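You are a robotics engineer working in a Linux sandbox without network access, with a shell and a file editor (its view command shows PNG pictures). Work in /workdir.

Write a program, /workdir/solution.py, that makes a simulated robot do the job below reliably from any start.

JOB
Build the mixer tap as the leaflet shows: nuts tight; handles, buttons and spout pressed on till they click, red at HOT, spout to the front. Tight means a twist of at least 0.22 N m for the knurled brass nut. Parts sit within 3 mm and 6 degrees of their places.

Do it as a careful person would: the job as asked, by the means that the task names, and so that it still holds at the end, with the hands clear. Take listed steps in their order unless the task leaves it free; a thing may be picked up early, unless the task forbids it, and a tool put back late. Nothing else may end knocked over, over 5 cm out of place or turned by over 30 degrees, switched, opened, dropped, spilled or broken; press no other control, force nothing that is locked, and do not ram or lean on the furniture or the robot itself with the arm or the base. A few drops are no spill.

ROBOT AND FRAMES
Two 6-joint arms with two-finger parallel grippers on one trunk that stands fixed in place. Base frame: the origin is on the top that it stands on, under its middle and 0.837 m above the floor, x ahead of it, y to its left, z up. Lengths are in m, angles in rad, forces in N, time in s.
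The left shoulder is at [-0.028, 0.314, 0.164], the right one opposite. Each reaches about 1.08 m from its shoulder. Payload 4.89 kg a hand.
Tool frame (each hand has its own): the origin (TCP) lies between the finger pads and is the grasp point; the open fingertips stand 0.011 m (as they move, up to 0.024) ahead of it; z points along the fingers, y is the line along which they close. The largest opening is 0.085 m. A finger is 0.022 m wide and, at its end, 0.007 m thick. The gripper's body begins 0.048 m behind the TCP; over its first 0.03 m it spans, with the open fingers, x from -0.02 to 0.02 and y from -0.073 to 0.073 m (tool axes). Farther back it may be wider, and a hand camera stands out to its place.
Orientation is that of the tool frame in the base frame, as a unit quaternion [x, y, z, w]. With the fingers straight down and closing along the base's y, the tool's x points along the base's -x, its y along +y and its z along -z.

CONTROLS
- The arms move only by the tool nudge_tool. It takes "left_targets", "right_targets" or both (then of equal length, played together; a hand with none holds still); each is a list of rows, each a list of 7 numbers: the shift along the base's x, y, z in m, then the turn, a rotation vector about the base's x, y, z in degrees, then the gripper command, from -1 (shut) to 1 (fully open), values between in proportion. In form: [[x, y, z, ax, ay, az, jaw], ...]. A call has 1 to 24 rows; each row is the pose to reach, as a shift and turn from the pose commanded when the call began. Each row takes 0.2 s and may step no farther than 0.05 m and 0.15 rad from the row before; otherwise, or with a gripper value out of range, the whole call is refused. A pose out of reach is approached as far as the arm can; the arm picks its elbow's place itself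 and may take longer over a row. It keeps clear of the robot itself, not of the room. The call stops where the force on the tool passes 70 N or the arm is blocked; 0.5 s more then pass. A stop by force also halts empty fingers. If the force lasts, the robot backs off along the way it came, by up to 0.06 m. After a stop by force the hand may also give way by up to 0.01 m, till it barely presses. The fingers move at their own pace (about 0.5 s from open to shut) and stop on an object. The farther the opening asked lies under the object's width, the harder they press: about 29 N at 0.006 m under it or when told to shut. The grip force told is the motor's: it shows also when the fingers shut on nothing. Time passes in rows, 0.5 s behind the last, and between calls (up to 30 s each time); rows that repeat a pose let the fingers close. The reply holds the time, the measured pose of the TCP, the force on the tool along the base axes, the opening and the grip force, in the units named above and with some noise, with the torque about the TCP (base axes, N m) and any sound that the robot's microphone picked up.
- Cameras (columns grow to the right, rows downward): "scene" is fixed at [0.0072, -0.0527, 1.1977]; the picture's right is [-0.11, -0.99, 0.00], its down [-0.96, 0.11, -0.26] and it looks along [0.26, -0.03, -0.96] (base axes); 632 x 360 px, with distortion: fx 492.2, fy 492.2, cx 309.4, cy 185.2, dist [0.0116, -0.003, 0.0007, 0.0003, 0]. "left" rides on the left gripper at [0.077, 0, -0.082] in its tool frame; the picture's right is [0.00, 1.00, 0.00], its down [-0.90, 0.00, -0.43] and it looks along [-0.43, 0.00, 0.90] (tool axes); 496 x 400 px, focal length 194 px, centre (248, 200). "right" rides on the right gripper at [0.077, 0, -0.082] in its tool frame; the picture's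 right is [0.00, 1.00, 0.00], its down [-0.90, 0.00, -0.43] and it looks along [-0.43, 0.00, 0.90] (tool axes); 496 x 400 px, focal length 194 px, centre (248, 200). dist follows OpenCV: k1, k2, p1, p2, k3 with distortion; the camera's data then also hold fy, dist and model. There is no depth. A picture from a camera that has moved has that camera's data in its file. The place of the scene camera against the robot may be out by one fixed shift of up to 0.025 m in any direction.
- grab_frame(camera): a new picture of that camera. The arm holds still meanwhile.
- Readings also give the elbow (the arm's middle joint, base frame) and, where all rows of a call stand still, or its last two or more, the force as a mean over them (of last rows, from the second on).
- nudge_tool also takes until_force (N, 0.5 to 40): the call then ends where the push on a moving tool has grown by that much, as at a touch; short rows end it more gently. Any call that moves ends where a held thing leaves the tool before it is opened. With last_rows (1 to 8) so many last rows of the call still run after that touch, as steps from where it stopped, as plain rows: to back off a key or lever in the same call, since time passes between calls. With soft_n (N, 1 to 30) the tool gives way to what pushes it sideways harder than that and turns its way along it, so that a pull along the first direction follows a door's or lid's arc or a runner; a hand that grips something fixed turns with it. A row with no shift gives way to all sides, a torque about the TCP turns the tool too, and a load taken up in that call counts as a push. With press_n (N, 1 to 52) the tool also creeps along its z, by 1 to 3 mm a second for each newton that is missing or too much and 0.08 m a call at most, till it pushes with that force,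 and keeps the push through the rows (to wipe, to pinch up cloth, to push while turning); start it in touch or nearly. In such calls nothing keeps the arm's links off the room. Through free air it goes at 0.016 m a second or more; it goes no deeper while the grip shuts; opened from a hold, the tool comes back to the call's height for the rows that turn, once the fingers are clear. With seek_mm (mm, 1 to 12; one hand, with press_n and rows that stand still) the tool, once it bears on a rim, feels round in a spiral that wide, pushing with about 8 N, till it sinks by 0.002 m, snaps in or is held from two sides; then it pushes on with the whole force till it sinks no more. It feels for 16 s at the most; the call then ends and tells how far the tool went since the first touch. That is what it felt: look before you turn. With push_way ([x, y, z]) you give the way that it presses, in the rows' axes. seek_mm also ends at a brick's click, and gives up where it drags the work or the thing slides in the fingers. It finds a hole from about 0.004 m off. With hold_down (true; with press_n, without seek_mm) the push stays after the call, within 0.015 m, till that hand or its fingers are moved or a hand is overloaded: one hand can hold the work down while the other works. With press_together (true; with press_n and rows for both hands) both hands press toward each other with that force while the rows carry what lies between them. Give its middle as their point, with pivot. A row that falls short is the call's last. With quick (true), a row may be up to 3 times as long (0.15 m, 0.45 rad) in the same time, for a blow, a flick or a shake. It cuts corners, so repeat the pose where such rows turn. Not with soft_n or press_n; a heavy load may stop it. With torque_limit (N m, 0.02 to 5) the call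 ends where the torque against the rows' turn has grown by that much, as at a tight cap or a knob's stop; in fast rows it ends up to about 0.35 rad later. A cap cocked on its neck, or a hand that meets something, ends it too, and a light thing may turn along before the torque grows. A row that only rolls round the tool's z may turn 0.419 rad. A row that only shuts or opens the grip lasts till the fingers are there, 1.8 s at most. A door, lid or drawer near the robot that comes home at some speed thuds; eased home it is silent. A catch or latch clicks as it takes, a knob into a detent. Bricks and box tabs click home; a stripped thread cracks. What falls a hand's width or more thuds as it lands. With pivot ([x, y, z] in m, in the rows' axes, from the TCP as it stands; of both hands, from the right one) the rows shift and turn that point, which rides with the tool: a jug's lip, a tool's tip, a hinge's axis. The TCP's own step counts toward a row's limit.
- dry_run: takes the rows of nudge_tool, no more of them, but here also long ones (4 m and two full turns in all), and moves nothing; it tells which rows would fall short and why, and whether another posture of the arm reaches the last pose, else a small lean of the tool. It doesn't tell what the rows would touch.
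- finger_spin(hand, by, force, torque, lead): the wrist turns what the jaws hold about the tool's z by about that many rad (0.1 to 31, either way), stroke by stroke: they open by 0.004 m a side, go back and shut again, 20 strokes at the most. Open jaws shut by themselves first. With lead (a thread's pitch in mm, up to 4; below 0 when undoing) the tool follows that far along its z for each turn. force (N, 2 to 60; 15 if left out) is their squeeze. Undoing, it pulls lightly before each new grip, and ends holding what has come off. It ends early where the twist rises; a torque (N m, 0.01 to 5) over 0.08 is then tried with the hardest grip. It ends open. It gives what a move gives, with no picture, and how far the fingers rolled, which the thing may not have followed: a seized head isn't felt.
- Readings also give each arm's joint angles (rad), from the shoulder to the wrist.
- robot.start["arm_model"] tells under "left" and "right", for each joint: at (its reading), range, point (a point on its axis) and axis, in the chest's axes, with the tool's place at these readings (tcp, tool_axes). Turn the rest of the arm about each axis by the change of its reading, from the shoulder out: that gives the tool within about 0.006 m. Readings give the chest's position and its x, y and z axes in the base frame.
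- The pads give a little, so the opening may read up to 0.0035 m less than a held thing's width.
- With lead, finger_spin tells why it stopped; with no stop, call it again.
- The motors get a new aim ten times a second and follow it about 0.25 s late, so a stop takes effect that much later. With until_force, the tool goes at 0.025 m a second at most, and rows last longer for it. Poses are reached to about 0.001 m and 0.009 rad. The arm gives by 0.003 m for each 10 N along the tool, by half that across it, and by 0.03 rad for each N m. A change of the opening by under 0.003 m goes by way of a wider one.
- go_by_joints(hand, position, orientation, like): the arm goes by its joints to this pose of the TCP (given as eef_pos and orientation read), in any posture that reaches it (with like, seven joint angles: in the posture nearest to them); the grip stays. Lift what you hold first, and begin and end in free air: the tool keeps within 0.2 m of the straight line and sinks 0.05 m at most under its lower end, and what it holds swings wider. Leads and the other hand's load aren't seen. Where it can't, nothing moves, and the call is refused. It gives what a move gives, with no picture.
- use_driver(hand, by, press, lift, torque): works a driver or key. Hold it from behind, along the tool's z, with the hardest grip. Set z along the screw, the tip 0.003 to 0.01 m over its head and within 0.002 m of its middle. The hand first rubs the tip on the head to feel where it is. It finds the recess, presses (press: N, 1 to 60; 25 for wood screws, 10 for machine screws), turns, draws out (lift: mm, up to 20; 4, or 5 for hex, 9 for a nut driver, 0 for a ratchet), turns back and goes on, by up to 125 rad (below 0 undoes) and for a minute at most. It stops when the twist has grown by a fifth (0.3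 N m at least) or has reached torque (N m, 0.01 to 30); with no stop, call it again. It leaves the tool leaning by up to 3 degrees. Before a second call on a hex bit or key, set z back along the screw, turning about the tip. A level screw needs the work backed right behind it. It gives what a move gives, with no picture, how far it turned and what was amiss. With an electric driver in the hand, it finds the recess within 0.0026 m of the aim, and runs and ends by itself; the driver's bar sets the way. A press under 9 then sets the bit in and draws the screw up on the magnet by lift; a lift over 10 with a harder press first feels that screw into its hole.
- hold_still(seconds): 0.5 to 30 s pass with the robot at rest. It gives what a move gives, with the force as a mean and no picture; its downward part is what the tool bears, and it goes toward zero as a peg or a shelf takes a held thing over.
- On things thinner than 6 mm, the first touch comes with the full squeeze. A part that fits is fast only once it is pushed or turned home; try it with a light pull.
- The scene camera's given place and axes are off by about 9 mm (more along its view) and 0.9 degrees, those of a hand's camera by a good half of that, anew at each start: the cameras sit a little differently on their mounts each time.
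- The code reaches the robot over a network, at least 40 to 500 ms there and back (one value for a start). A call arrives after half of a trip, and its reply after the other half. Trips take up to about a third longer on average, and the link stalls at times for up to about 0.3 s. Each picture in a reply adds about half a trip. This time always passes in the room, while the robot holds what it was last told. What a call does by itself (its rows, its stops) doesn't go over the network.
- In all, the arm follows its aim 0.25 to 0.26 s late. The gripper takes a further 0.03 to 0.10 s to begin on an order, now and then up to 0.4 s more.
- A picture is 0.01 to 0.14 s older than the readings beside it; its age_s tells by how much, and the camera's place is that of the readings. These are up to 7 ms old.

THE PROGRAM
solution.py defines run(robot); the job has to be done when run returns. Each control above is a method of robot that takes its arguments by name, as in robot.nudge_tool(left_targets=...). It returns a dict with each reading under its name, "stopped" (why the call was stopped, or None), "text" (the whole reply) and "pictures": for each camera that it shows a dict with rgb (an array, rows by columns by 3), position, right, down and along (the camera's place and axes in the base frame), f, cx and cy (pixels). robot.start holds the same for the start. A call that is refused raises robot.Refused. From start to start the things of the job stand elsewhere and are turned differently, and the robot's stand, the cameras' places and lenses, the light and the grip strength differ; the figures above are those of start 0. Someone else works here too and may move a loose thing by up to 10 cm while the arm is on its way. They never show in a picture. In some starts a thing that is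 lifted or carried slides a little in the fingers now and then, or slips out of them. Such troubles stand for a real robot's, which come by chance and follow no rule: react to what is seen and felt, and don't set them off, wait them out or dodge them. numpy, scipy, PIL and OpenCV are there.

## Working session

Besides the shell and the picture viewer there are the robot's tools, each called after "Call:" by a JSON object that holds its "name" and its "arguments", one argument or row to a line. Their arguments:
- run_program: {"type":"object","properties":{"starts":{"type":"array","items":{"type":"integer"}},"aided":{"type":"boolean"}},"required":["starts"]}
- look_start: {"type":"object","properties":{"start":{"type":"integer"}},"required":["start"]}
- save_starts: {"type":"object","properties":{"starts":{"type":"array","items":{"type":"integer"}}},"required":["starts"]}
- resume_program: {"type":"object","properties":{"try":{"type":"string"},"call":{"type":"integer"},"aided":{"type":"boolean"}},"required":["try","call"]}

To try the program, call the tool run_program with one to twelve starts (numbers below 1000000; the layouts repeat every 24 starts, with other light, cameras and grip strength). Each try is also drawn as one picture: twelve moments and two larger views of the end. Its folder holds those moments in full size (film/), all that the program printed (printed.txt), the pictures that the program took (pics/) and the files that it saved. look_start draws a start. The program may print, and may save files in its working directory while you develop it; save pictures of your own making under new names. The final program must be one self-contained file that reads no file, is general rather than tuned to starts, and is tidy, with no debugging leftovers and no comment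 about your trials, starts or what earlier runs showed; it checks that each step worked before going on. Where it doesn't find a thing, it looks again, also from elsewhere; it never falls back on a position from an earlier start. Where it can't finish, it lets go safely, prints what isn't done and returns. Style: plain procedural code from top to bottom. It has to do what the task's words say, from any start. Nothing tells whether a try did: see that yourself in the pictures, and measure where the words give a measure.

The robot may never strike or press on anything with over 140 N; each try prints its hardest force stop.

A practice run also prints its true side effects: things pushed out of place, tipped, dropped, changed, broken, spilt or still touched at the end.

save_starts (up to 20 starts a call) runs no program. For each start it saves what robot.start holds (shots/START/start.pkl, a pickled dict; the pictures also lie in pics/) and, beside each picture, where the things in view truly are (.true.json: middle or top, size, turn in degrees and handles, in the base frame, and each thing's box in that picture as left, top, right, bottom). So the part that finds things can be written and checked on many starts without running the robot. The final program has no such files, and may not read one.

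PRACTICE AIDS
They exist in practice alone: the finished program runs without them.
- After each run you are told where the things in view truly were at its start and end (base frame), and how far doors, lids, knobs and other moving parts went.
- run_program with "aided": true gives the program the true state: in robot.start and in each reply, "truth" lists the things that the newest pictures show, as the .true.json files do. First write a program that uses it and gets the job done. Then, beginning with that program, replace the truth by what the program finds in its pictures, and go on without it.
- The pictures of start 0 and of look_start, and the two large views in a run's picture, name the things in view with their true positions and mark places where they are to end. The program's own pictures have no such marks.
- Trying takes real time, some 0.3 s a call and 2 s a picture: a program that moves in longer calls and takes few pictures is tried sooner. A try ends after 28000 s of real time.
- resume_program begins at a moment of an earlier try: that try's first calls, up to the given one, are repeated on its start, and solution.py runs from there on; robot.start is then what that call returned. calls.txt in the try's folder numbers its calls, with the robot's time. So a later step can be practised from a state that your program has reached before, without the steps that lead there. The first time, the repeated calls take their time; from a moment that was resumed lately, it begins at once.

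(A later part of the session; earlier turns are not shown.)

```bash
cd /workdir && cat src/f_cam.py src/g_fit.py src/i_look.py
```

```text
# ---------------------------------------------------------------- pictures

CAMERA_PLACE, CAMERA_AXES = np.array([0.077, 0, -0.082]), turn(EY * -25.5 * DEG) @ turn(UP * np.pi / 2)
# The edges that show on a finger, in mm from the middle of its pad's tip.
FINGER_EDGES = [[(-11, 0.1, -12), (-11, 0.1, -34)], [(11, 1.55, -8), (11, 1.55, -32)], [(8, 0.8, 0.35), (8, 5, 0.35)]]


def make_view(hand, picture, tcp, tool, width, robot_balls):
    """A hand camera's picture with its colour planes, their slopes and the hand's pose."""
    logs = cv2.GaussianBlur(np.log(picture["rgb"].astype(np.float32) + 10), (0, 0), 0.6)
    red, green, blue = cv2.split(logs)
    planes = cv2.merge([(red + green + blue) / 3, 1.5 * (red - green), 1.5 * (green - blue)])
    place, axes = tcp + tool @ CAMERA_PLACE, tool @ CAMERA_AXES
    return SimpleNamespace(planes=planes, du=cv2.Sobel(planes, -1, 1, 0, scale=1 / 8), dv=cv2.Sobel(planes, -1, 0, 1, scale=1 / 8),
                           f=picture["f"], centre=np.array([picture["cx"], picture["cy"]]) - 0.5, given=(place, axes),
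                           place=place, axes=axes, tcp=tcp, tool=tool, width=width, robot=robot_balls, hand=hand,
                           held=[], cells=None, edges=None)


def correct_view(view, mount):
    place, axes = view.given
    view.place, view.axes = place + axes @ mount[:3] * MM, axes @ turn(mount[3:] * DEG)
    return view


def project(view, points):
    local = (points - view.place) @ view.axes
    return view.centre + view.f * local[..., :2] / np.maximum(local[..., 2:], 0.01)


def rays(view, pixels):
    flat = (pixels - view.centre) / view.f
    return np.concatenate([flat, np.ones_like(flat[..., :1])], -1) @ view.axes.T


def sample(image, pixels):
    grid = pixels.reshape(-1, pixels.shape[-2], 2).astype(np.float32)
    values = cv2.remap(image, grid, None, cv2.INTER_LINEAR, borderMode=cv2.BORDER_REPLICATE)
    return values.reshape(pixels.shape[:-1] + image.shape[2:])


def in_sight(view, points, margin=MM):
    """Which points lie in the picture and are not hidden by the robot."""
    pixels = project(view, points)
    clear = ((pixels > 2) & (pixels < np.array(view.planes.shape[1::-1]) - 3)).all(-1)
    eye, way = (view.place - view.tcp) @ view.tool, (points - view.place) @ view.tool + 1e-9
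    low, high = (corners[:6] for corners in hand_boxes(view.width))
    for mirror in ([1, 1, 1], [1, -1, 1]):
        a, b = (((corners * mirror - eye) / way[..., None, :]) for corners in (low - margin, high + margin))
        enter, leave = np.minimum(a, b).max(-1), np.maximum(a, b).min(-1)
        clear &= ~((enter < leave) & (enter < 1) & (leave > 0)).any(-1)
    centres, radii = view.robot[:, :3] - view.place, view.robot[:, 3]
    passing = unit(points - view.place) @ centres.T
    hit = (dot(centres, centres) - passing ** 2 < radii ** 2) & (passing > 0) & (passing < length(points - view.place)[..., None])
    return clear & ~hit.any(-1)


def keypoints(view):
    grey = view.planes[..., 0]
    grey = np.clip(128 + 170 * (grey - cv2.GaussianBlur(grey, (0, 0), 12)), 0, 255).astype(np.uint8)
    points, marks = cv2.SIFT_create(2000, contrastThreshold=0.02, enable_precise_upscale=True).detectAndCompute(grey, None)
    pixels = np.array([p.pt for p in points])
    keep = in_sight(view, view.place + rays(view, pixels), 0.006)
    flat = np.column_stack([(pixels - view.centre) / view.f, np.ones(len(pixels))])
    return flat[keep], np.sqrt(marks / marks.sum(1, keepdims=True))[keep]


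def finger_edges(views, mount):
    """Points on the edges of the open fingers as the first view has them, the pixels where they show, and the edges' normals."""
    view, width = correct_view(views[0], mount), np.mean([view.width for view in views])
    lines = [(spread(line, 2) * MM + [0, width / 2, tip_reach(width)]) * [1, side, 1] for line in FINGER_EDGES for side in (1, -1)]
    lines = [view.tcp + line @ view.tool.T for line in lines]
    normals = np.vstack([unit(np.gradient(project(view, line), axis=0))[:, ::-1] * [1, -1] for line in lines])
    points, offsets = np.vstack(lines), np.arange(-3, 3.1, 0.25)
    grey = np.exp(np.median([view.planes[..., 0] for view in views], 0))
    across = project(view, points)[:, None] + normals[:, None] * offsets[:, None]
    weights = (sample(grey, across + normals[:, None] / 2) - sample(grey, across - normals[:, None] / 2)) ** 4 + 1e-9
    return points, project(view, points) + normals * (weights @ offsets / weights.sum(1))[:, None], normals


def calibrate(views):
    """How a hand camera really sits (mm, degrees), by the room and the open fingers; and the points matched."""
    found = [keypoints(view) for view in views]
    pairs = [(i, j, found[i][0][a.queryIdx], found[j][0][a.trainIdx])
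             for i, j in itertools.combinations(range(len(views)), 2)
             for a, b in cv2.BFMatcher().knnMatch(found[i][1], found[j][1], k=2) if a.distance < 0.8 * b.distance]
    first, second, flat_a, flat_b = (np.array(column) for column in zip(*pairs))
    places, axes = (np.array([view.given[k] for view in views]) for k in (0, 1))

    def meet(mount):
        """How far (px) the two rays of each match miss each other, where they meet, how far off, and px per m of depth."""
        eyes, looks = places + axes @ mount[:3] * MM, axes @ turn(mount[3:] * DEG)
        a, b = np.einsum("nij,nj->ni", looks[first], flat_a), np.einsum("nij,nj->ni", looks[second], flat_b)
        base, normal = eyes[second] - eyes[first], np.cross(a, b)
        s, t = (dot(np.cross(base, way), normal) / dot(normal, normal) for way in (b, a))
        points, scale = (eyes[first] + a * s[:, None] + eyes[second] + b * t[:, None]) / 2, views[0].f / np.hypot(s, t)
        return dot(base, unit(normal)) * scale, points, np.minimum(s, t), length(normal) * scale

    def misfit(mount, good, on_top):
        gaps, points, _, parallax = meet(mount)
        return np.concatenate([gaps[good], 0.7 * (points[:, 2] * parallax)[on_top], mount[:3] * 0.02, mount[3:] * 0.1,
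                               2 * dot(project(correct_view(views[0], mount), on_fingers) - shown, normals)])

    mount, on_fingers, shown, normals = np.zeros(6), np.zeros((0, 3)), np.zeros((0, 2)), np.zeros((0, 2))
    for gate, soft in ((15, 4), (4, 1), (1.5, 0.3), (1.5, 0.5), (1, 0.3)):
        gaps, points, depth, parallax = meet(mount)
        good = (abs(gaps) < gate) & (depth > 0.07) & (depth < 0.7) & (points[:, 2] > -0.03)
        on_top = good & (points[:, 0] < 0.13) & (abs(points[:, 2]) < 0.004) & (gate < 2)
        mount = least_squares(misfit, mount, loss="cauchy", f_scale=soft, args=(good, on_top)).x
        if gate < 2:
            on_fingers, shown, normals = finger_edges(views, mount)
    gaps, points, depth, parallax = meet(mount)
    return mount, points[good & (abs(gaps) < 0.5) & (parallax > 120)]


def take_view(hand):
    call("hold_still", seconds=0.5)
    picture = call("grab_frame", camera=hand)["pictures"][hand]
    arms = [with_radius(arm_balls(arm_chain(side, joints_of(side))[0]), ARM_BALLS[:, 2] - 0.004) for side in (hand, other(hand))]
    robot_balls = np.vstack([arms[0][~WRIST], arms[1], trunk_balls()[:11] - [0, 0, 0, 0.016]])
    view = correct_view(make_view(hand, picture, *pose_of(hand), width_of(hand), robot_balls), now.mount[hand])
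    view.held = [held_part(hand)] if now.load else []
    return view


# ---------------------------------------------------------------- fitting outlines to pictures

def hidden_by(part, points, eye):
    """Which points the part hides from the eye."""
    way, size = unit(eye - points), part.shape.size
    passing = dot(middle_of(part) - points, way)
    near = (length(points + way * passing[:, None] - middle_of(part)) < size) & (passing > -size)
    hidden = np.zeros(len(points), bool)
    if near.any() and part.kind != "tray":
        steps = np.maximum(passing[near, None] + np.arange(-size, size, 0.001 + size / 40), 0.0015)
        march = points[near, None] + way[near, None] * steps[..., None]
        hidden[near] = inside(part.shape, (march - part.origin) @ part.axes, 0.6 * MM).any(1)
    return hidden


def edge_lines(view, part):
    """The lines in space along which a part may show an edge in this view."""
    lines = []
    for piece in part.shape.pieces:
        points = part.origin + (piece[:, None, :1] * ring(1, 0) + piece[:, None, 1:] * UP).reshape(-1, 3) @ part.axes.T
        hull = cv2.convexHull(project(view, points).astype(np.float32), returnPoints=False)[:, 0]
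        lines.append(points[[*hull, hull[0]]])
    lines += [part.origin + np.vstack([loop, loop[:1]]) @ part.axes.T for loop in part.shape.loops]
    for a, b, radius in part.shape.rods:
        a, b = part.origin + part.axes @ a, part.origin + part.axes @ b
        sight = unit((a + b) / 2 - view.place)
        if length(b - a) < MM:
            lines.append(a + ring(radius, 0, 24)[[*range(24), 0]] @ frame_about(sight).T)
        else:
            lines += [np.array([a, b]) + side * radius * unit(np.cross(sight, b - a)) for side in (1, -1)]
    return lines


def outline(view, parts, others=(), rough=False):
    """Points on the edges that the parts show in this view, with the edges' normals in the picture; if rough, also some hidden ones."""
    points, steps = [], []
    for line in (line for part in parts for line in edge_lines(view, part)):
        way = np.concatenate([[0], np.cumsum(length(np.diff(project(view, line), axis=0)))])
        at = np.linspace(0, way[-1], int(np.clip(way[-1] / 2.5, min(len(line), 8), 90)) + 1)
        even = np.column_stack([np.interp(at, way, column) for column in line.T])
        points.append((even[1:] + even[:-1]) / 2)
        steps.append(np.diff(even, axis=0))
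    points, steps = np.vstack(points), np.vstack(steps)
    keep = np.ones(len(points), bool) if rough else in_sight(view, points)
    for part in [] if rough and parts[0].shape.rods else [*parts, *others]:
        keep[keep] = ~hidden_by(part, points[keep], view.place)
    along = unit(project(view, points + steps / 2) - project(view, points - steps / 2))
    return points[keep], along[keep, ::-1] * [1, -1]


def edge_evidence(views, parts, others, pivot, reach):
    """How clearly an edge shows at each offset (px) from each outline point, and how a shift or turn moves the point."""
    offsets = np.arange(-reach, reach + 0.1, 0.5)
    others = [part for part in others if length(middle_of(part) - pivot) < parts[0].shape.size + part.shape.size + 0.06]
    profiles, slopes = [np.zeros((0, len(offsets)))], [np.zeros((0, 6))]
    for view in views:
        points, normals = outline(view, parts, [*others, *view.held])
        if len(points):
            pixels = project(view, points)
            across = pixels[:, None] + normals[:, None] * offsets[:, None]
            du, dv, nu, nv = sample(view.du, across), sample(view.dv, across), normals[:, :1, None], normals[:, 1:, None]
            profiles.append(np.maximum(length(du * nu + dv * nv) - 1.5 * length(dv * nu - du * nv), 0))
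            shift = np.column_stack([dot(project(view, points + way * 1e-4) - pixels, normals) * 1e4 for way in np.eye(3)])
            slopes.append(np.column_stack([shift, np.cross(points - pivot, shift)]))
    return offsets, np.vstack(profiles), np.vstack(slopes)


def slide(views, parts, ways, reach, others=()):
    """The parts, shifted along the ways by up to the reach to where their outlines lie best on edges."""
    pivot = middle_of(parts[0])
    scale = views[0].f / min(length(view.place - pivot) for view in views)
    steps = np.linspace(-reach, reach, 2 * int(np.clip(reach * scale * 1.3, 2, 14 if len(ways) < 3 else 6)) + 1)
    shifts = np.array(list(itertools.product(steps, repeat=len(ways)))) @ np.array(ways)
    offsets, profiles, slopes = edge_evidence(views, parts, others, pivot, np.ceil(1.7 * reach * scale) + 2)
    if len(profiles) < 12:
        return parts
    index = np.clip(np.rint((shifts @ slopes[:, :3].T - offsets[0]) * 2).astype(int), 0, len(offsets) - 1)
    scores = (profiles / (profiles + 0.05))[np.arange(len(profiles)), index].mean(1)
    return [shifted(part, shifts[scores.argmax()]) for part in parts]


def fit(views, parts, ways, hinges=(), others=(), blurs=(1.5, 1.0, 0.7), about=None):
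    """The parts, moved as one along the ways and about the hinges till their outlines lie on edges, and how well they do."""
    freedoms = np.array([[*way * MM, 0, 0, 0] for way in ways] + [[0, 0, 0, *hinge * 0.03] for hinge in hinges])
    for blur in blurs:
        pivot = middle_of(parts[0]) if about is None else about
        offsets, profiles, slopes = edge_evidence(views, parts, others, pivot, np.ceil(3 * blur) + 1)
        if len(profiles) < 12:
            return parts, 0.0
        slopes, amount = slopes @ freedoms.T, np.zeros(len(freedoms))
        weights = (profiles / (profiles.max(1, keepdims=True) + 0.03)) ** 2
        for _ in range(12):
            pull = weights * np.exp(-0.5 * ((offsets - (slopes @ amount)[:, None]) / blur) ** 2)
            amount = np.linalg.solve(slopes.T @ (slopes * pull.sum(1)[:, None]) + 0.02 * np.eye(len(amount)), slopes.T @ (pull @ offsets))
        twist = amount @ freedoms
        parts = [shifted(part, twist[:3], turn(twist[3:]), pivot) for part in parts]
    clarity = (profiles * (abs(offsets - (slopes @ amount)[:, None]) <= 0.75)).max(1)
    return parts, (clarity / (clarity + 0.05)).mean()


# ---------------------------------------------------------------- keeping track of things

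def loose(kind):
    return [part for part in now.loose if part.kind == kind]


def missing(kind):
    """How many parts of this kind are still to be fitted and have no known place."""
    wanted = sum(step[0] == kind for step in STEPS)
    return wanted - sum(part.kind == kind for part in things() + [now.load] * bool(now.load))


def moved_with(parts, plate):
    spin = plate.axes @ parts[0].axes.T
    return [shifted(part, plate.origin - parts[0].origin, spin, parts[0].origin) for part in parts]


def refit_tap(views):
    """Follows the tap where it has slid a little. Tells whether it is there."""
    tap = slide(views, now.tap, [EX, EY], 0.005)
    tap, score = fit(views, tap, [EX, EY], [UP], blurs=(2, 1, 0.7))
    if score > 0.4:
        now.tap = tap
    return score > 0.4


def take_stock(views):
    """Brings the places of the tray, the tap and the loose parts up to date with these views."""
    sight = sum(cell_worth(view) for view in views)
    shown = lambda part: at_cells(sight, middle_of(part)[None])[0] > 1.2
    if not now.tray or shown(now.tray) and fit(views, [now.tray], [EX, EY], [UP], blurs=(1,))[1] < 0.3:
        now.tray = find_tray(views)
    if not now.tap:
        now.tap = find_body(views)
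    elif shown(now.tap[0]) and not refit_tap(best_views(views, now.tap[0].origin)):
        now.tap = moved_with(now.tap, find_body(views)[0])
    for part in filter(shown, now.loose):
        now.loose, near = without(now.loose, part), best_views(views, middle_of(part))
        part, score = measure(near, part, things())
        now.loose += [part] * bool(sureness(near, part, score) > 0.95)
    open_top = (room_gap(CELLS + 0.01 * UP) > 0) & (length(CELLS[..., None, :] - trunk_balls()[[0, 4, 8], :3]).min(-1) > 0.08)
    for kind in filter(missing, RESTS):
        now.loose += find_parts(views, kind, missing(kind), (sight > 0.3) & open_top)


def survey():
    """Looks over the whole top with both hands' cameras; the first time, also finds how the cameras sit, and the leaflet."""
    views = {hand: look_over(hand) for hand in ([now.busy] if now.load else ["right", "left"])}
    if not now.tint:
        points = []
        for hand in HANDS:
            now.mount[hand], matched = calibrate(views[hand])
            now.tint[hand] = counter_tint([correct_view(view, now.mount[hand]) for view in views[hand]])
            points.append(matched)
        now.leaflet = find_leaflet(np.vstack(points))
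    take_stock(sum(views.values(), []))


def view_from(hand, tcp, tool):
    """A view from this pose, or from as near over it as there is room."""
    go(hand, tcp, tool)
    return take_view(hand)


def views_round(place, count=4):
    """Views of a place from several sides, by whichever hand gets there."""
    views, yaws = [], bearing(now.aim[now.busy][1][:, 0]) + np.pi + np.array([0, 90, 180, 270, 45, 135, 225, 315]) * DEG
    for hand in [now.busy] + [other(now.busy)] * (not now.load):
        for yaw in yaws:
            tcp, tool = level(place) - 0.04 * heading(yaw) + max(0.15, place[2] + 0.08) * UP, pointing(yaw)
            joints = joints_for(hand, tcp, tool)[None]
            if len(views) < count and not np.isnan(joints[0, 0]) and room_for(hand, joints, FULL_OPENING, [])[0] > 0.015:
                try:
                    views.append(view_from(hand, tcp, tool))
                except Trouble:
                    lift_clear(hand)
    return views
```

```bash
cd /workdir && cat src/h_find.py devtail.py; cat sm.sh tl.sh rest.py
```

```text
# ---------------------------------------------------------------- finding things

# Poses of each hand for looking over the whole top: x, y, z, yaw and lean (degrees).
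LOOKOUTS = {"right": [(0.31, -0.54, 0.21, -170, 0), (0.37, -0.43, 0.22, -100, 0), (0.48, -0.38, 0.22, -45, -5), (0.47, -0.54, 0.22, 15, -10),
                      (0.36, -0.53, 0.22, 70, -10), (0.42, -0.26, 0.22, 0, 0), (0.43, -0.12, 0.23, 45, 10), (0.33, -0.04, 0.21, 100, -15),
                      (0.27, -0.12, 0.2, 170, 25), (0.3, -0.28, 0.21, 160, 0)],
            "left": [(0.28, 0.06, 0.21, 30, -15), (0.43, 0.03, 0.23, -20, 10), (0.4, -0.16, 0.22, -60, 0), (0.26, -0.3, 0.2, -90, 10),
                     (0.27, -0.2, 0.2, -160, 0), (0.25, 0.02, 0.2, -175, 25), (0.32, -0.05, 0.21, -110, -15)]}


CELLS = np.array([[(x, y, 0.0) for y in np.arange(-0.72, 0.27, 0.003)] for x in np.arange(-0.07, 0.68, 0.003)])

# Colours against the counter's (brightness, red over green, green over blue) and how far they stray.
BRASS, CHROME = ((-0.7, 0.35, 1.35), (0.9, 0.25, 0.5)), ((-0.4, -0.05, -0.05), (0.9, 0.3, 0.45))
COLOURS = {"seal": ((-0.6, 1.13, 0.33), (0.9, 0.25, 0.25)), "red button": ((-0.6, 1.8, -0.05), (0.9, 0.35, 0.25)),
           "blue button": ((-0.4, -0.72, -1.15), (0.9, 0.28, 0.3)), "nut": BRASS, "cartridge": BRASS,
           "collar": ((-1.3, -0.03, -0.08), (0.6, 0.2, 0.3)), "tray": ((-0.5, -0.37, -0.58), (0.7, 0.15, 0.2)),
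           "plate": ((-0.75, -0.08, -0.15), (0.5, 0.12, 0.15)), "red dot": ((-0.5, 1.5, 0), (0.8, 0.45, 0.3))}

# How each kind of part may rest, likeliest first: its tilt and the step between the headings to try (degrees).
RESTS = {"seal": [(0, 360), (90, 36)], "red button": [(0, 360), (180, 360), (90, 30)], "blue button": [(0, 360), (180, 360), (90, 30)],
         "nut": [(0, 360), (25, 45), (180, 360), (90, 30)], "cartridge": [(0, 360), (101, 15), (78, 15)],
         "collar": [(0, 360), (25, 45), (90, 36)], "riser": [(0, 360), (93, 8)], "spout": [(0, 10), (90, 10), (-90, 10)],
         "handle": [(0, 52), (35, 15), (160, 15)], "spring": [(0, 360), (90, 24)], "cover": [(0, 360), (20, 45), (180, 360), (105, 30)]}
ON_PEDESTALS = ("seal", "red button", "blue button")
LEAST_LIKENESS = {"seal": (0.6, 0.4), "red button": (0.6, 0.3), "blue button": (0.5, 0.25), "nut": (0.58, 0.3), "cartridge": (0.45, 0.35),
                  "collar": (0.55, 0.25), "riser": (0.46, 0.35), "spout": (0.45, 0.5), "handle": (0.39, 0.6), "spring": (0.44, 0.65),
                  "cover": (0.42, 0.7)}  # of a part's edges and of its colour


def look_over(hand):
    views = []
    for *tcp, yaw, lean in LOOKOUTS[hand]:
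        go(hand, np.array(tcp), pointing(yaw * DEG, lean * DEG))
        views.append(take_view(hand))
    return views


def likeness(view, colours, kind):
    mean, stray = np.float32(COLOURS.get(kind, CHROME))
    return np.exp(-0.5 * (((colours - now.tint[view.hand] - mean) / stray) ** 2).sum(-1))


def worth(view, points):
    """How much a view tells about these places."""
    return in_sight(view, points, 0.003) * np.clip(1 - (length(points - view.place) / 0.6) ** 2, 0, 1)


def cell_worth(view):
    if view.cells is None:
        view.cells = cv2.resize(worth(view, CELLS[::4, ::4] + 0.015 * UP), CELLS.shape[1::-1])
    return view.cells


def best_views(views, place, count=6):
    worths = [worth(view, place[None])[0] for view in views]
    return [views[k] for k in np.argsort(worths)[::-1][:count] if worths[k] > 0]


def counter_tint(views):
    return np.median(np.vstack([sample(view.planes, project(view, CELLS))[(cell_worth(view) > 0.5) & (abs(CELLS[..., 0] - 0.28) < 0.22)]
                                for view in views]), 0)


def colour_map(views, kind, height):
    """For each cell, how much of this colour the views see at that height over it."""
    total = sum(cell_worth(view) * likeness(view, sample(view.planes, project(view, CELLS + height * UP)), kind) for view in views)
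    return total / (sum(cell_worth(view) for view in views) + 0.15)


def at_cells(image, points):
    return sample(image.astype(np.float32), (points[..., 1::-1] - CELLS[0, 0, 1::-1]) / 0.003)


def peaks(image, count, apart=0.02):
    rows, columns = np.nonzero((image == maximum_filter(image, int(apart / 0.003) * 2 + 1)) & (image > 0))
    order = np.argsort(-image[rows, columns])[:count]
    return list(zip(rows[order], columns[order]))


def find_leaflet(points):
    """The block behind the leaflet's face, from the points matched on it."""
    face = points[(points[:, 0] > 0.42) & (points[:, 2] > 0.012)]
    feet = face[:, 0] - face[:, 2] * np.tan(LEAFLET_LEAN)
    if len(face) < 20:
        return now.leaflet
    foot = feet[(abs(feet[:, None] - feet) < 0.003).sum(1).argmax()]
    low, high = np.percentile(face[abs(feet - foot) < 0.004, 1], [1, 99])
    return leaflet_block(np.array([foot, (low + high) / 2, 0]), 2 * LEAFLET_WIDTH - min(high - low + 0.03, LEAFLET_WIDTH))


def find_tray(views):
    blue = cv2.morphologyEx(np.uint8(colour_map(views, "tray", 0.01) > 0.35), cv2.MORPH_OPEN, np.ones((3, 3)))
    count, labels, sizes, _ = cv2.connectedComponentsWithStats(blue)
    if count < 2:
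        raise Trouble("the tray is not to be seen")
    centre, (wide, long), angle = cv2.minAreaRect(np.float32(CELLS[labels == 1 + sizes[1:, 4].argmax()][:, :2]))
    tray = thing("tray", [*centre, 0], turn(UP * wrap((angle + 90 * (wide > long)) * DEG, np.pi)))
    (tray,), score = fit(views, [tray], [EX, EY], [UP], blurs=(4, 2, 1))
    if score < 0.3:
        raise Trouble("the tray is not to be seen")
    return tray


def body_at(centre, axes):
    return [thing("plate", centre, axes)] + [thing("socket", centre + axes[:, 0] * k * SOCKET_SPACING, axes) for k in (-1, 0, 1)]


def find_body(views):
    """The plate, its x from HOT to COLD, and the three sockets; found by the plate's dark face and its two dots."""
    red, blue, dark = (colour_map(views, kind, 0.013) for kind in ("red dot", "blue button", "plate"))
    face = np.array([(x, y, 0) for x in np.linspace(-0.11, 0.11, 12) for y in (-0.05, 0.046)])
    spins = turn(np.arange(0, 360, 1.5)[:, None] * DEG * UP)
    guesses = []
    for cell in peaks(cv2.GaussianBlur(red, (0, 0), 1.5), 40):
        centres = CELLS[cell] - spins @ RED_DOT
        scores = at_cells(dark, carried(centres, spins, face)).mean(1) * at_cells(blue, carried(centres, spins, ring(0.004, 0, 5) + BLUE_DOT)).mean(1)
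        guesses.append((scores.max() * min(red[cell], 0.15), centres[scores.argmax()], spins[scores.argmax()]))
    score, centre, axes = max(guesses, key=lambda guess: guess[0], default=(0, None, None))
    if score > 0.002:
        body, score = fit(best_views(views, centre, 8), body_at(centre, axes), [EX, EY], [UP], blurs=(3, 1.5, 1, 0.7))
    if score < 0.3:
        raise Trouble("the mixer body is not to be seen")
    return body


def on_slab(slab, points):
    return (abs((points - slab.origin) @ slab.axes)[..., :2] < slab.shape.slab[:2]).all(-1)


def ground_height(points):
    return np.maximum(*(on_slab(slab, points) * slab.shape.slab[2] for slab in (now.tray, now.tap[0])))


def edge_maps(view):
    """For twelve directions, how much clearer than usual thereabouts an edge lies at or beside each pixel."""
    if view.edges is None:
        uu, uv, vv = dot(view.du, view.du), dot(view.du, view.dv), dot(view.dv, view.dv)
        maps = []
        for c, s, _ in np.float32(ring(1, 0, 24)[:12]):
            across = np.maximum(c * c * uu + 2 * c * s * uv + s * s * vv, 0)
            edge = np.maximum(np.sqrt(across) - 1.5 * np.sqrt(np.maximum(uu + vv - across, 0)), 0)
            maps.append(cv2.dilate(edge / (edge + 0.05), np.ones((3, 3))))
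        view.edges = np.int8(100 * (np.array(maps) - 0.6 * cv2.GaussianBlur(np.mean(maps, 0), (0, 0), 4)))
    return view.edges


def edge_map(views, part, where, heights):
    """For the cells where it may be, how well the part's outline lies on edges with its middle over the cell."""
    total, weight = np.zeros(where.shape), np.full(where.shape, 0.3)
    rows, columns = np.nonzero(where)
    tiles = rows // 40 * 100 + columns // 40
    for tile in np.unique(tiles):
        cells = rows[tiles == tile], columns[tiles == tile]
        places = CELLS[cells] + heights[cells][:, None] * UP
        centre = places.mean(0)
        for view in sorted(views, key=lambda view: -cell_worth(view)[cells].mean())[:5]:
            points, normals = outline(view, [shifted(part, centre - level(middle_of(part)))], rough=True)
            pick = np.linspace(0, len(points) - 1, min(len(points), 48)).astype(int)
            local = np.float32((points[pick] - centre) @ view.axes) + np.float32((places - view.place) @ view.axes)[:, None]
            u, v = (np.rint(view.centre[k] + view.f * local[..., k] / np.maximum(local[..., 2], 0.01)).astype(int) for k in (0, 1))
            maps, bins = edge_maps(view), np.rint(bearing(normals[pick]) / np.pi * 12).astype(int) % 12
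            total[cells] += cell_worth(view)[cells] * maps[bins, np.clip(v, 0, maps.shape[1] - 1), np.clip(u, 0, maps.shape[2] - 1)].mean(1)
            weight[cells] += cell_worth(view)[cells]
    return total / weight / 100


def resting(kind, tilt, yaw):
    """A part at rest on the counter with this tilt; a tilted handle leans on two of its arms."""
    axes = turn(UP * yaw) @ turn(EX * tilt) @ turn(UP * np.pi / 4 * (kind == "handle"))
    balls = balls_of([thing(kind, np.zeros(3), axes)])
    return thing(kind, -UP * (balls[:, 2] - balls[:, 3]).min(), axes)


def colour_match(views, part):
    points = balls_of([part])[:, :3]
    if is_round(part):
        points += 0.25 * (middle_of(part) - points)
    seen = [likeness(view, sample(view.planes, project(view, points)[None])[0], part.kind)[in_sight(view, points)] for view in views]
    return np.concatenate(seen + [[0]]).mean()


def is_round(part):
    return not part.shape.rods


def measure(views, part, others, blurs=(2, 1.5, 1, 0.7)):
    """A loose part's pose by the views and how well that fits them; upright and on its support where that fits as well."""
    spins = [] if is_round(part) else [part.axes[:, 2]]
    (free,), score = fit(views, [part], [EX, EY, UP], [*part.axes.T[:2], *spins], others, blurs)
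    choices = [(score - 0.04, free)]
    if min(tilt_of(part.axes), tilt_of(free.axes)) < 20 * DEG:
        axes = turn(UP * bearing(free.axes[:, 0])) if spins else np.eye(3)
        origin = level(middle_of(free) - axes @ part.shape.middle)
        ground = ground_height(origin)
        for height in {ground, ground * (1.9 if part.kind in ON_PEDESTALS else 1)}:
            (upright,), score = fit(views, [thing(part.kind, origin + height * UP, axes)], [EX, EY], [UP] * len(spins), others, blurs[-3:])
            choices.append((score, upright))
    score, part = max(choices, key=lambda choice: choice[0])
    return part, score


def overlap(part, others):
    """Whether the part would reach into any of the others."""
    points = balls_of([part])[:, :3]
    points = np.vstack([points, (points + middle_of(part)) / 2])
    return any(inside(other.shape, (points - other.origin) @ other.axes, 0.0015).mean() > 0.04 for other in others)


def sureness(views, part, score):
    """Over 1 where the edges and the colour speak for the part, it is not sunk in and not a dot on the plate; upside down is less likely."""
    edges, colour = LEAST_LIKENESS[part.kind]
    balls = balls_of([part])
    clearance = np.percentile(balls[:, 2] - balls[:, 3] - ground_height(balls[:, :3]), 2)
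    dots = now.tap[0].origin + np.array([RED_DOT, BLUE_DOT]) @ now.tap[0].axes.T
    odds = (clearance > -0.0045) * (length(level(dots - middle_of(part))).min() > 0.008) * (0.9 if tilt_of(part.axes) > 125 * DEG else 1)
    return odds * score / edges * min(1, colour_match(views, part) / colour) ** 2


def candidates(views, kind, count, where, tilt, yaws):
    """Likely poses of parts that rest with this tilt and one of these headings, each with its sureness."""
    heights = ground_height(CELLS) * (1.8 if kind in ON_PEDESTALS else 1)
    poses = [resting(kind, tilt * DEG, yaw) for yaw in yaws]
    maps, found = np.array([edge_map(views, pose, where, heights) for pose in poses]), []
    guesses = [(poses[maps[:, cell[0], cell[1]].argmax()], cell) for cell in peaks(maps.max(0), count + 12, 0.015)]
    guesses = [shifted(pose, CELLS[cell] + heights[cell] * UP - level(middle_of(pose))) for pose, cell in guesses]
    guesses = [guess for guess in guesses if not overlap(guess, things())
               and colour_match(best_views(views, middle_of(guess)), guess) > 0.5 * LEAST_LIKENESS[kind][1]]
    for guess in guesses[:count + 2]:
        near = best_views(views, middle_of(guess))
        part, score = measure(near, guess, things())
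        found.append((sureness(near, part, score), part))
    return found


def find_parts(views, kind, count, where):
    """Up to so many parts of this kind that are not yet known, in these cells."""
    if kind in COLOURS:
        where = where & (maximum_filter(np.max([colour_map(views, kind, height) for height in (0.008, 0.017, 0.026)], 0), 5) > 0.3)
    searches = [(where, tilt, np.arange(0, 360, step) * DEG) for tilt, step in RESTS[kind]]
    if kind in ("riser", "spout", "handle"):
        yaws = {"riser": [0], "spout": range(0, 360, 90), "handle": range(0, 90, 15)}[kind]
        searches.insert(0, (where & on_slab(now.tray, CELLS), 0, bearing(now.tray.axes[:, 0]) + np.array(yaws) * DEG))
    found, doubtful = [], where
    for cells, tilt, yaws in searches:
        found += candidates(views, kind, count, cells & doubtful, tilt, yaws)
        chosen = []
        for sure, part in sorted(found, key=lambda pair: -pair[0]):
            if sure > 1 and len(chosen) < count and not overlap(part, things() + [part for _, part in chosen]):
                chosen.append((sure, part))
        if len(chosen) == count and chosen[-1][0] > 1.1:
            doubtful = np.any([(length(level(CELLS - middle_of(part))) < 0.025) & (sure < 1.3) for sure, part in chosen], 0)
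        if not doubtful.any():
            break
    return [part for _, part in chosen]


# ---- development only
import pickle, time as _time
np.set_printoptions(precision=4, suppress=True, linewidth=200)
_D = dict(n=0, score=0, calls=0, t0=_time.time())
def log(*a):
    with open('log.txt', 'a') as f: print('[%d %.0fs]' % (_D['calls'], now.reading['clock']), *a, file=f)
_call = call; _LIMIT = 1900
_T = Trouble
class Trouble(Exception):
    def __init__(s, *a): Exception.__init__(s, *a); log('TROUBLE', *a)
def call(name, **kw):
    if now.reading['clock'] > _LIMIT: raise SystemError('time is up')
    r = _call(name, **kw); _D['calls'] += 1; _D['last'] = r
    h = kw.get('hand') or kw.get('camera') or ('left' if 'left_targets' in kw else 'right')
    if name == 'grab_frame' or kw.get('seconds') == 0.5: return r
    opt = {k: v for k, v in kw.items() if not k.endswith('_targets')}
    extra = {k: str(v)[:260] for k, v in r.items() if not k.startswith(('left_', 'right_', 'chest', 'head ', 'left joints', 'right joints')) and k not in ('text', 'clock', 'truth', 'pictures') and v is not None}
    extra = {k: v for k, v in extra.items() if not k.startswith('stopped in')}
    if 'stopped' in extra: extra['stopped'] = extra['stopped'].replace("the force on the tool changed by as much as was asked; the commanded pose now lies on the row's line, as far along as the tool got", 'touch')
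    if 'reach' in r['text'] or name == 'dry_run': extra['text'] = ' | '.join(l for l in r['text'].split('\n') if 'reach' in l)[:300]
    R = now.reading
    log('   .', name[:5], h, len(kw.get(h + '_targets', [])), opt or '', np.round(np.array(R[h + '_eef_pos']) * 1000, 1), 'F', R[h + '_wrist_force'], 'w', R[h + '_grip_width'], ('foot %s' % _mm(held_part(h).origin - min((level(p.origin) for p in now.tap[1:4]), key=lambda o: length(o - held_part(h).origin))) if now.load and ('until_force' in kw or 'press_n' in kw) else ''), 'T %.2f' % R[h + '_torque'][2] if _D.get('tight') else '', extra or '')
    return r
_take_view = take_view
def take_view(hand):
    v = _take_view(hand); r = _D['last']; _D['n'] += 1
    d = dict(r['pictures'][hand]); d['truth'] = r.get('truth'); d['read'] = {k: x for k, x in now.reading.items() if k not in ('pictures', 'truth')}
    d['mount'] = now.mount.get(hand); d['robot'] = v.robot; d['held'] = [(p.kind, p.origin, p.axes) for p in v.held]
    d['tint'] = dict(now.tint); d['leaflet'] = now.leaflet; d['ntap'] = len(now.tap); d['mounts'] = dict(now.mount)
    d['things'] = [(p.kind, p.origin, p.axes) for p in things()]
    v.name = f"s{_D['n']:03d}_{hand}"; v.truth = d['truth']
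    pickle.dump(d, open(v.name + '.pkl', 'wb')); log('   view', v.name)
    return v
_KIND={'orange seal':'seal','valve cartridge':'cartridge','bell cover':'cover','riser pipe':'riser','coil spring':'spring','black collar':'collar','knurled brass nut':'nut','cross handle':'handle','swan neck':'spout','mixer body':'plate'}
def _mm(v): return np.round(np.array(v) / MM, 1)
def _truth(p):
    T = [t for t in _D.get('truth') or [] if _KIND.get(t['name'], t['name']) == p.kind]
    if not T: return ''
    t = min(T, key=lambda t: length(middle_of(p) - t['centre']))
    return 'TRUTH-est %s tilt %s yaw %s' % (_mm(t['centre'] - middle_of(p)), t['tilt'], t['yaw'])
def _wrap(name, before=None, after=None):
    f = globals()[name]
    def g(*a, **k):
        m = before(*a, **k) if before else None
        r = f(*a, **k)
        if after: after(r, m, *a, **k)
        return r
    globals()[name] = g
_wrap('check_seated', after=lambda r, m, k, s, v: log('PLACED', k, _truth(fitted(k, s))))
_wrap('shows_seated', after=lambda r, m, v, k, s: log('shows_seated', r, k, len(v), 'score %.2f' % _D['score'], 'dz %.1f' % ((_D['fit'][0].origin[2] - fitted(k, s).origin[2]) / MM), 'col %.2f' % _D.get('col', 0)))
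_wrap('is_fast', before=lambda h: now.clicked, after=lambda r, m, h: log('is_fast', r, 'clicked', m, now.clicked))
_wrap('press_home', before=lambda h, o: log('press_home'))
_wrap('twist_on', after=lambda r, m, h, a: log('   twist %.2f' % r))
_wrap('set_down', before=lambda h, t, o: log('SET DOWN', now.load.kind, _mm(t)))
_wrap('take_view', after=lambda r, m, h: _D.update(truth=r.truth))
_wrap('fit_part', before=lambda k, s: log('=====', k, s))
_wrap('tighten', before=lambda s: (_D.update(tight=1), log('===== tighten', s)), after=lambda r, m, s: _D.update(tight=0))
_wrap('views_round', before=lambda p: log('LOOK ROUND', _mm(p)))
_wrap('survey', before=lambda: log('SURVEY'), after=lambda r, m: log('mount', now.mount))
_wrap('take_stock', after=lambda r, m, v: log('stock', [(p.kind, *np.round(middle_of(p) / MM).astype(int).tolist(), int(tilt_of(p.axes) / DEG)) for p in now.loose + now.tap[:1]], 'missing', [k for k in RESTS if missing(k)]))
_wrap('take', before=lambda p: log('plan', p.part.kind, p.hand, 'lean %.0f' % (p.grip[0] / DEG), p.grip[1:], 'room %.1f' % (p.room / MM), 'open %.0f' % (p.opening / MM), 'tilt %.0f' % (tilt_of(p.part.axes) / DEG), _mm(p.part.origin), '->', _mm(p.goal.origin)), after=lambda r, m, p: log('load', _mm(now.load.origin), now.load.axes[:, 2]))
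_wrap('fit', after=lambda r, m, *a, **k: _D.update(score=r[1], fit=r[0]))
_wrap('colour_match', after=lambda r, m, v, p: _D.update(col=r) or len(v) == 1 and log('  colour %.2f score %.2f' % (r, _D['score']), p.kind))
_wrap('look_closer', after=lambda r, m, h, p: log('closer', _mm(r.origin - p.part.origin), _truth(r)))
_wrap('refit_load', before=lambda v: now.load, after=lambda r, m, v: log('refit_load score %.2f' % r, _mm(now.load.origin - m.origin), 'turn', np.round(turn_between(m.axes, now.load.axes) / DEG, 1), _truth(v.held[0])))
_wrap('refit_tap', before=lambda v: now.tap[0], after=lambda r, m, v: log('refit_tap %.2f' % _D['score'], _mm(now.tap[0].origin - m.origin), '%.2f' % (turn_between(m.axes, now.tap[0].axes)[2] / DEG)))
_wrap('guide_at', after=lambda r, m, v, s: log('guide %.2f' % _D['score'], r.kind, 'top-socket', _mm(level(r.origin + r.axes[:, 2] * r.shape.height - now.tap[s].origin)), _truth(r), 'sealshows %s' % seal_shows([v], now.tap[s]) if r.kind == 'socket' and not fitted('nut', s) else ''))
_wrap('lower_onto', after=lambda r, m, h, t, g, s: log('seated foot', _mm(held_part(h).origin - level(now.tap[s].origin)), 'clicked', now.clicked))
_wrap('plan_turning', after=lambda r, m, n: log('turning', r[0], 'lean %.0f' % (np.arcsin(-r[2][0][2, 0]) / DEG), len(r[1]) * 10 - 10))
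_run = run
def run(robot):
    import traceback
    try: _run(robot); log('END')
    except Exception: log(traceback.format_exc()); print('CRASH')
#!/bin/bash
# ./sm.sh run [starts] : one line per start: steps with clock, troubles
r=$1; shift; S="$@"; [ -z "$S" ] && S=$(ls -d runs/${r}_start* | sed 's/.*start//')
for s in $S; do echo -n "$s: "; awk '/=====/{k=$4 ($5~/button/?"B":""); if(k!=last){t=$2; sub(/s\]/,"",t); printf "%s@%s ", substr(k,1,5), t}; last=k} /TROUBLE/{t=$2; sub(/s\]/,"",t); $1="";$2="";$3=""; gsub(/the | of | is | was /," "); gsub(/ +/," "); printf "<%s%s> ", t, substr($0,1,26)} /SURVEY/{printf "SV "} /SET DOWN/{printf "sd "} /Error/{printf "%s ", substr($0,1,60)} /END/{printf "END %s", $2}' runs/${r}_start$s/log.txt; echo; done
#!/bin/bash
# ./tl.sh run start pattern [n] : detailed log from the last match of a pattern
f=runs/$1_start$2/log.txt; n=$(grep -n "$3" $f | ${5:-tail} -1 | cut -d: -f1)
tail -n +$n $f | grep -v 'stock\|   view' | sed -e "s/{'until_force': /{u/; s/{'stopped': 'stopped in row \([0-9]*\) ([a-z]* hand): touch'}/TOUCH\1/; s/   \. nudge//; s/  */ /g" | cut -c1-230 | head -${4:-30}
# restore(view file): the program's state as it was when that view was taken
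from dev import *
def restore(f, nviews=1):
    d=os.path.dirname(f); fs=sorted(glob.glob(d+'/s[0-9]*.pkl')); k=fs.index(f)
    vs=[loadview(g) for g in fs[k-nviews+1:k+1]]; p=load(f)
    class R: start=vs[-1].read
    begin(R); T=vs[-1].things; now.tray=T[0]
    n=1+p['ntap'] if 'ntap' in p else 1+max(i for i,t in enumerate(T) if i>0 and (t.kind in('plate','socket') or t.origin[2]>0.04 and min(length(level(t.origin-s.origin)) for s in T[2:5])<0.004 and all(u.kind in('plate','socket') or u.origin[2]>0.04 for u in T[1:i])))
    now.tap,now.loose=T[1:n],T[n:]; now.busy=vs[-1].hand
    S=p if 'tint' in p else load(f"cache/state_{d.split('start')[1]}.pk")
    now.tint={h:np.array(t,np.float32) for h,t in S['tint'].items()}; now.leaflet=tuple(np.array(x) for x in S['leaflet'])
    now.mount[now.busy]=p['mount']; now.mount.update(p.get('mounts',{})); now.jaw={h:width_of(h) for h in HANDS}
    return vs
def views_of(run,start): return sorted(glob.glob(f'runs/{run}_start{start}/s[0-9]*.pkl'))
def logof(run,start): return open(f'runs/{run}_start{start}/log.txt').read().split('\n')
def view_at(run,start,t):
    """file of the last view taken at or before clock t"""
    r=None
    for l in logof(run,start):
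        m=re.match(r'\[\d+ (\d+)s\]    view (s\d+_\w+)',l)
        if m and int(m.group(1))<=t: r=m.group(2)
    return f'runs/{run}_start{start}/{r}.pkl'
KIND={'orange seal':'seal','valve cartridge':'cartridge','bell cover':'cover','riser pipe':'riser','coil spring':'spring','black collar':'collar','knurled brass nut':'nut','cross handle':'handle','swan neck':'spout','mixer body':'plate','blue parts board':'tray'}
def truths(vs,kind):
    T={}
    for v in vs:
        for t in v.truth or []:
            if KIND.get(t['name'],t['name'])==kind: T[tuple(np.round(t['centre'],2))]=([int(round(x*1000)) for x in t['centre']],t['tilt'],t['yaw'])
    return list(T.values())
def show(vs,centre,parts=(),half=50,size=260,text=''):
    return [zoom(v,centre,np.vstack([np.zeros((0,3))]+[outline(v,[p])[0] for p in parts]),half=half,size=size,text=text) for v in vs]
```

```bash
cd /workdir && nproc && free -g | head -2 && cat pops.py && python3 pops.py 035 7 6 | cut -c1-210 | head -120
```

```text
2
               total        used        free      shared  buff/cache   available
Mem:               3           0           3           0           0           3
import sys,re,glob
for f in sorted(glob.glob(f'runs/{sys.argv[1]}_*/log.txt')):
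    L=open(f).read().split('\n')
    for i,l in enumerate(L):
        if "'pop'" in l:
            j=max(k for k in range(i) if '=====' in L[k]); print(f.split('/')[1][9:],L[j].split('=====')[1])
            for m in L[i-int(sys.argv[2]):i+int(sys.argv[3])]:
                m=re.sub(r' +',' ',m); m=re.sub(r"\[\d+ \d+s\] (\. nudge \w+ )?",'',m); m=m.replace("'until_force': ",'u').replace("'press_n': ",'P').replace(", 'push_way': [0, 0, -1]",''); m=re.sub(r"'stopped': 'stopped in row (\d+) \(\w+ hand\): touch'",r'T\1',m); m=re.sub(r'\[ ?\d+\.\d* -?[\d.]+ ([\d.]+) ?\] F',r'z\1 F',m)
                print('    ',m[:130])
318  handle 1
     6 {P10.0} z118.1 F [-0.4, 0.2, 1.4] w 0.0355 foot [ 0.4 -0.4 85.1] 
     seated foot [ 0.4 -0.4 85.1] clicked False
     press_home
     6 {P6.0} z116.5 F [-2.2, -0.7, 3.1] w 0.0355 foot [ 0.4 -0.2 83.5] 
     1 z116.4 F [-0.6, -0.2, -0.2] w 0.0355 
     6 {P14.0} z114. F [-6.0, -0.9, 14.2] w 0.0355 foot [ 0.1 0.3 81. ] {'heard': 'snap'}
     1 z114. F [-5.4, 2.1, 0.0] w 0.0355 
     2 z114.1 F [0.4, 0.1, 0.3] w 0.0458 {'heard': 'pop'}
     2 z114.6 F [-0.8, -0.1, 1.6] w 0.0361 {'heard': 'snap'}
     9 {u2.5} z114.6 F [-0.4, -0.1, 0.0] w 0.0361 foot [-0.8 0.2 81.6] {T2}
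     1 z114.6 F [-6.4, -2.8, 5.1] w 0.0361 
     is_fast True clicked True True
     2 z114.6 F [0.6, -0.3, -0.6] w 0.0462 {'heard': 'pop'}
318  handle 1
     6 {P14.0} z114. F [-6.0, -0.9, 14.2] w 0.0355 foot [ 0.1 0.3 81. ] {'heard': 'snap'}
     1 z114. F [-5.4, 2.1, 0.0] w 0.0355 
     2 z114.1 F [0.4, 0.1, 0.3] w 0.0458 {'heard': 'pop'}
     2 z114.6 F [-0.8, -0.1, 1.6] w 0.0361 {'heard': 'snap'}
     9 {u2.5} z114.6 F [-0.4, -0.1, 0.0] w 0.0361 foot [-0.8 0.2 81.6] {T2}
     1 z114.6 F [-6.4, -2.8, 5.1] w 0.0361 
     is_fast True clicked True True
     2 z114.6 F [0.6, -0.3, -0.6] w 0.0462 {'heard': 'pop'}
     2 z145.7 F [-0.1, 0.5, -0.5] w 0.0462 
     view s064_right
     refit_tap 0.59 [0.3 0. 0. ] 0.03
     colour 0.88 score 0.49 handle
     shows_seated True handle 1 score 0.49 dz -0.3 col 0.88
318  handle 3
     seated foot [ 0.2 0.3 81.6] clicked True
     press_home
     6 {P6.0} z114.2 F [2.8, 3.5, 2.8] w 0.0358 foot [ 0.1 0.2 81.5] 
     1 z114.2 F [-0.4, -1.6, 5.5] w 0.0358 
     9 {u2.5} z114.2 F [-0.5, 0.0, 0.5] w 0.0358 foot [ 0.1 0.2 81.5] {T8}
     1 z114.2 F [-0.3, -0.3, 0.6] w 0.0358 
     is_fast True clicked True True
     2 z114.2 F [-1.0, 0.3, -0.5] w 0.0461 {'heard': 'pop'}
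     2 z114.4 F [-0.3, 1.6, 0.0] w 0.0359 
     9 {u2.5} z114.4 F [0.4, -0.5, 0.1] w 0.0359 foot [ 0.2 0.1 81.7] {T2}
     1 z114.4 F [0.5, 0.0, 0.1] w 0.0359 
     is_fast True clicked False False
     2 z114.4 F [0.6, 0.1, 0.5] w 0.046 
324  handle 3
     seated foot [ 0.1 0.4 80.9] clicked True
     press_home
     6 {P6.0} z114.2 F [-2.8, 4.2, 5.4] w 0.0362 foot [-0. 0.6 80.8] 
     1 z114.2 F [-1.4, 4.4, 3.5] w 0.0362 
     9 {u2.5} z114.2 F [-1.2, 0.9, 0.3] w 0.0362 foot [-0.1 0.7 80.8] {T2}
     1 z114.2 F [1.5, 3.9, -1.0] w 0.0362 
     is_fast True clicked True True
     2 z114.4 F [0.5, 0.7, 0.3] w 0.0462 {'heard': 'pop'}
     2 z114.9 F [1.0, 3.8, 0.2] w 0.0361 {'heard': 'snap'}
     9 {u2.5} z114.9 F [0.3, 0.9, 0.1] w 0.0361 foot [-0.2 0.4 81.5] {T3}
     1 z114.9 F [-1.9, 4.5, 2.9] w 0.0361 
     is_fast True clicked True True
     2 z114.8 F [-0.4, 0.4, -0.8] w 0.046 {'heard': 'pop'}
324  handle 3
     1 z114.2 F [1.5, 3.9, -1.0] w 0.0362 
     is_fast True clicked True True
     2 z114.4 F [0.5, 0.7, 0.3] w 0.0462 {'heard': 'pop'}
     2 z114.9 F [1.0, 3.8, 0.2] w 0.0361 {'heard': 'snap'}
     9 {u2.5} z114.9 F [0.3, 0.9, 0.1] w 0.0361 foot [-0.2 0.4 81.5] {T3}
     1 z114.9 F [-1.9, 4.5, 2.9] w 0.0361 
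     is_fast True clicked True True
     2 z114.8 F [-0.4, 0.4, -0.8] w 0.046 {'heard': 'pop'}
     2 z146. F [-0.1, 0.5, -0.6] w 0.046 
     view s067_right
     refit_tap 0.55 [ 0.2 -0. 0. ] -0.22
     colour 0.82 score 0.46 handle
     shows_seated True handle 1 score 0.46 dz -1.1 col 0.82
324  blue button 3
     2 z141.3 F [0.4, -0.4, 0.0] w 0.0172 
     12 {u3.5} z128.6 F [-0.1, -0.3, 1.3] w 0.0172 foot [ 0.5 -0.4 101. ] 
     6 {P10.0} z128.8 F [-1.4, 1.4, 9.9] w 0.0172 foot [ 0.6 -0.6 101.2] {'heard': 'snap'}
     seated foot [ 0.6 -0.6 101.2] clicked True
     press_home
     6 {P6.0} z128.7 F [-0.1, 0.6, 5.6] w 0.0172 foot [ 0.2 -0.2 101.1] 
     1 z128.8 F [-0.1, 0.8, 3.2] w 0.0172 
     9 {u2.5} z130.8 F [0.6, -0.2, 1.3] w 0.0172 foot [ 1.2 -0.4 103.2] {'heard': 'pop'}
     1 z128.8 F [-0.1, 0.1, 0.7] w 0.0172 
     is_fast False clicked True False
     6 {P14.0} z128.4 F [-2.4, 2.2, 14.5] w 0.0172 foot [ 0.3 -0.3 100.8] {'heard': 'snap'}
     1 z128.6 F [-2.6, 2.5, 5.3] w 0.0172 
     2 z128.9 F [-1.1, 0.3, -0.2] w 0.0271 {'heard': 'pop'}
324  blue button 3
     6 {P6.0} z128.7 F [-0.1, 0.6, 5.6] w 0.0172 foot [ 0.2 -0.2 101.1] 
     1 z128.8 F [-0.1, 0.8, 3.2] w 0.0172 
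     9 {u2.5} z130.8 F [0.6, -0.2, 1.3] w 0.0172 foot [ 1.2 -0.4 103.2] {'heard': 'pop'}
     1 z128.8 F [-0.1, 0.1, 0.7] w 0.0172 
     is_fast False clicked True False
     6 {P14.0} z128.4 F [-2.4, 2.2, 14.5] w 0.0172 foot [ 0.3 -0.3 100.8] {'heard': 'snap'}
     1 z128.6 F [-2.6, 2.5, 5.3] w 0.0172 
     2 z128.9 F [-1.1, 0.3, -0.2] w 0.0271 {'heard': 'pop'}
     2 z128.9 F [0.0, -1.0, -0.5] w 0.0177 
     9 {u2.5} z129.1 F [-0.3, -0.3, 2.1] w 0.0177 foot [ 0.3 -0.4 101.5] {T2, 'heard': 'snap'}
     1 z129.1 F [-0.1, -1.9, 1.8] w 0.0177 
     is_fast True clicked False True
     2 z128.2 F [-0.9, 0.2, -0.4] w 0.0264 
325  handle 1
     seated foot [-0.5 -1. 84. ] clicked False
     press_home
     6 {P6.0} z114. F [4.5, -1.9, 5.2] w 0.036 foot [ 0.6 -0.3 81. ] {'heard': 'snap'}
     1 z114. F [6.1, 2.5, 2.1] w 0.036 
     9 {u2.5} z114.1 F [3.0, 3.1, -1.3] w 0.036 foot [ 0.6 -0.4 81.1] {T2}
     1 z114.1 F [2.8, 5.6, 1.5] w 0.036 
     is_fast True clicked True True
     2 z114. F [0.3, 0.0, 0.5] w 0.0461 {'heard': 'pop'}
     2 z114.5 F [-0.6, -0.5, 0.4] w 0.0359 {'heard': 'snap'}
     9 {u2.5} z114.5 F [2.3, 3.3, 0.2] w 0.0359 foot [ 0.5 -0.4 81.5] {T2}
     1 z114.5 F [4.7, 0.6, 2.4] w 0.0359 
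     is_fast True clicked True True
     2 z114.5 F [-0.3, -0.3, 0.0] w 0.0466 {'heard': 'pop'}
325  handle 1
     1 z114.1 F [2.8, 5.6, 1.5] w 0.036 
     is_fast True clicked True True
     2 z114. F [0.3, 0.0, 0.5] w 0.0461 {'heard': 'pop'}
     2 z114.5 F [-0.6, -0.5, 0.4] w 0.0359 {'heard': 'snap'}
     9 {u2.5} z114.5 F [2.3, 3.3, 0.2] w 0.0359 foot [ 0.5 -0.4 81.5] {T2}
     1 z114.5 F [4.7, 0.6, 2.4] w 0.0359 
     is_fast True clicked True True
```

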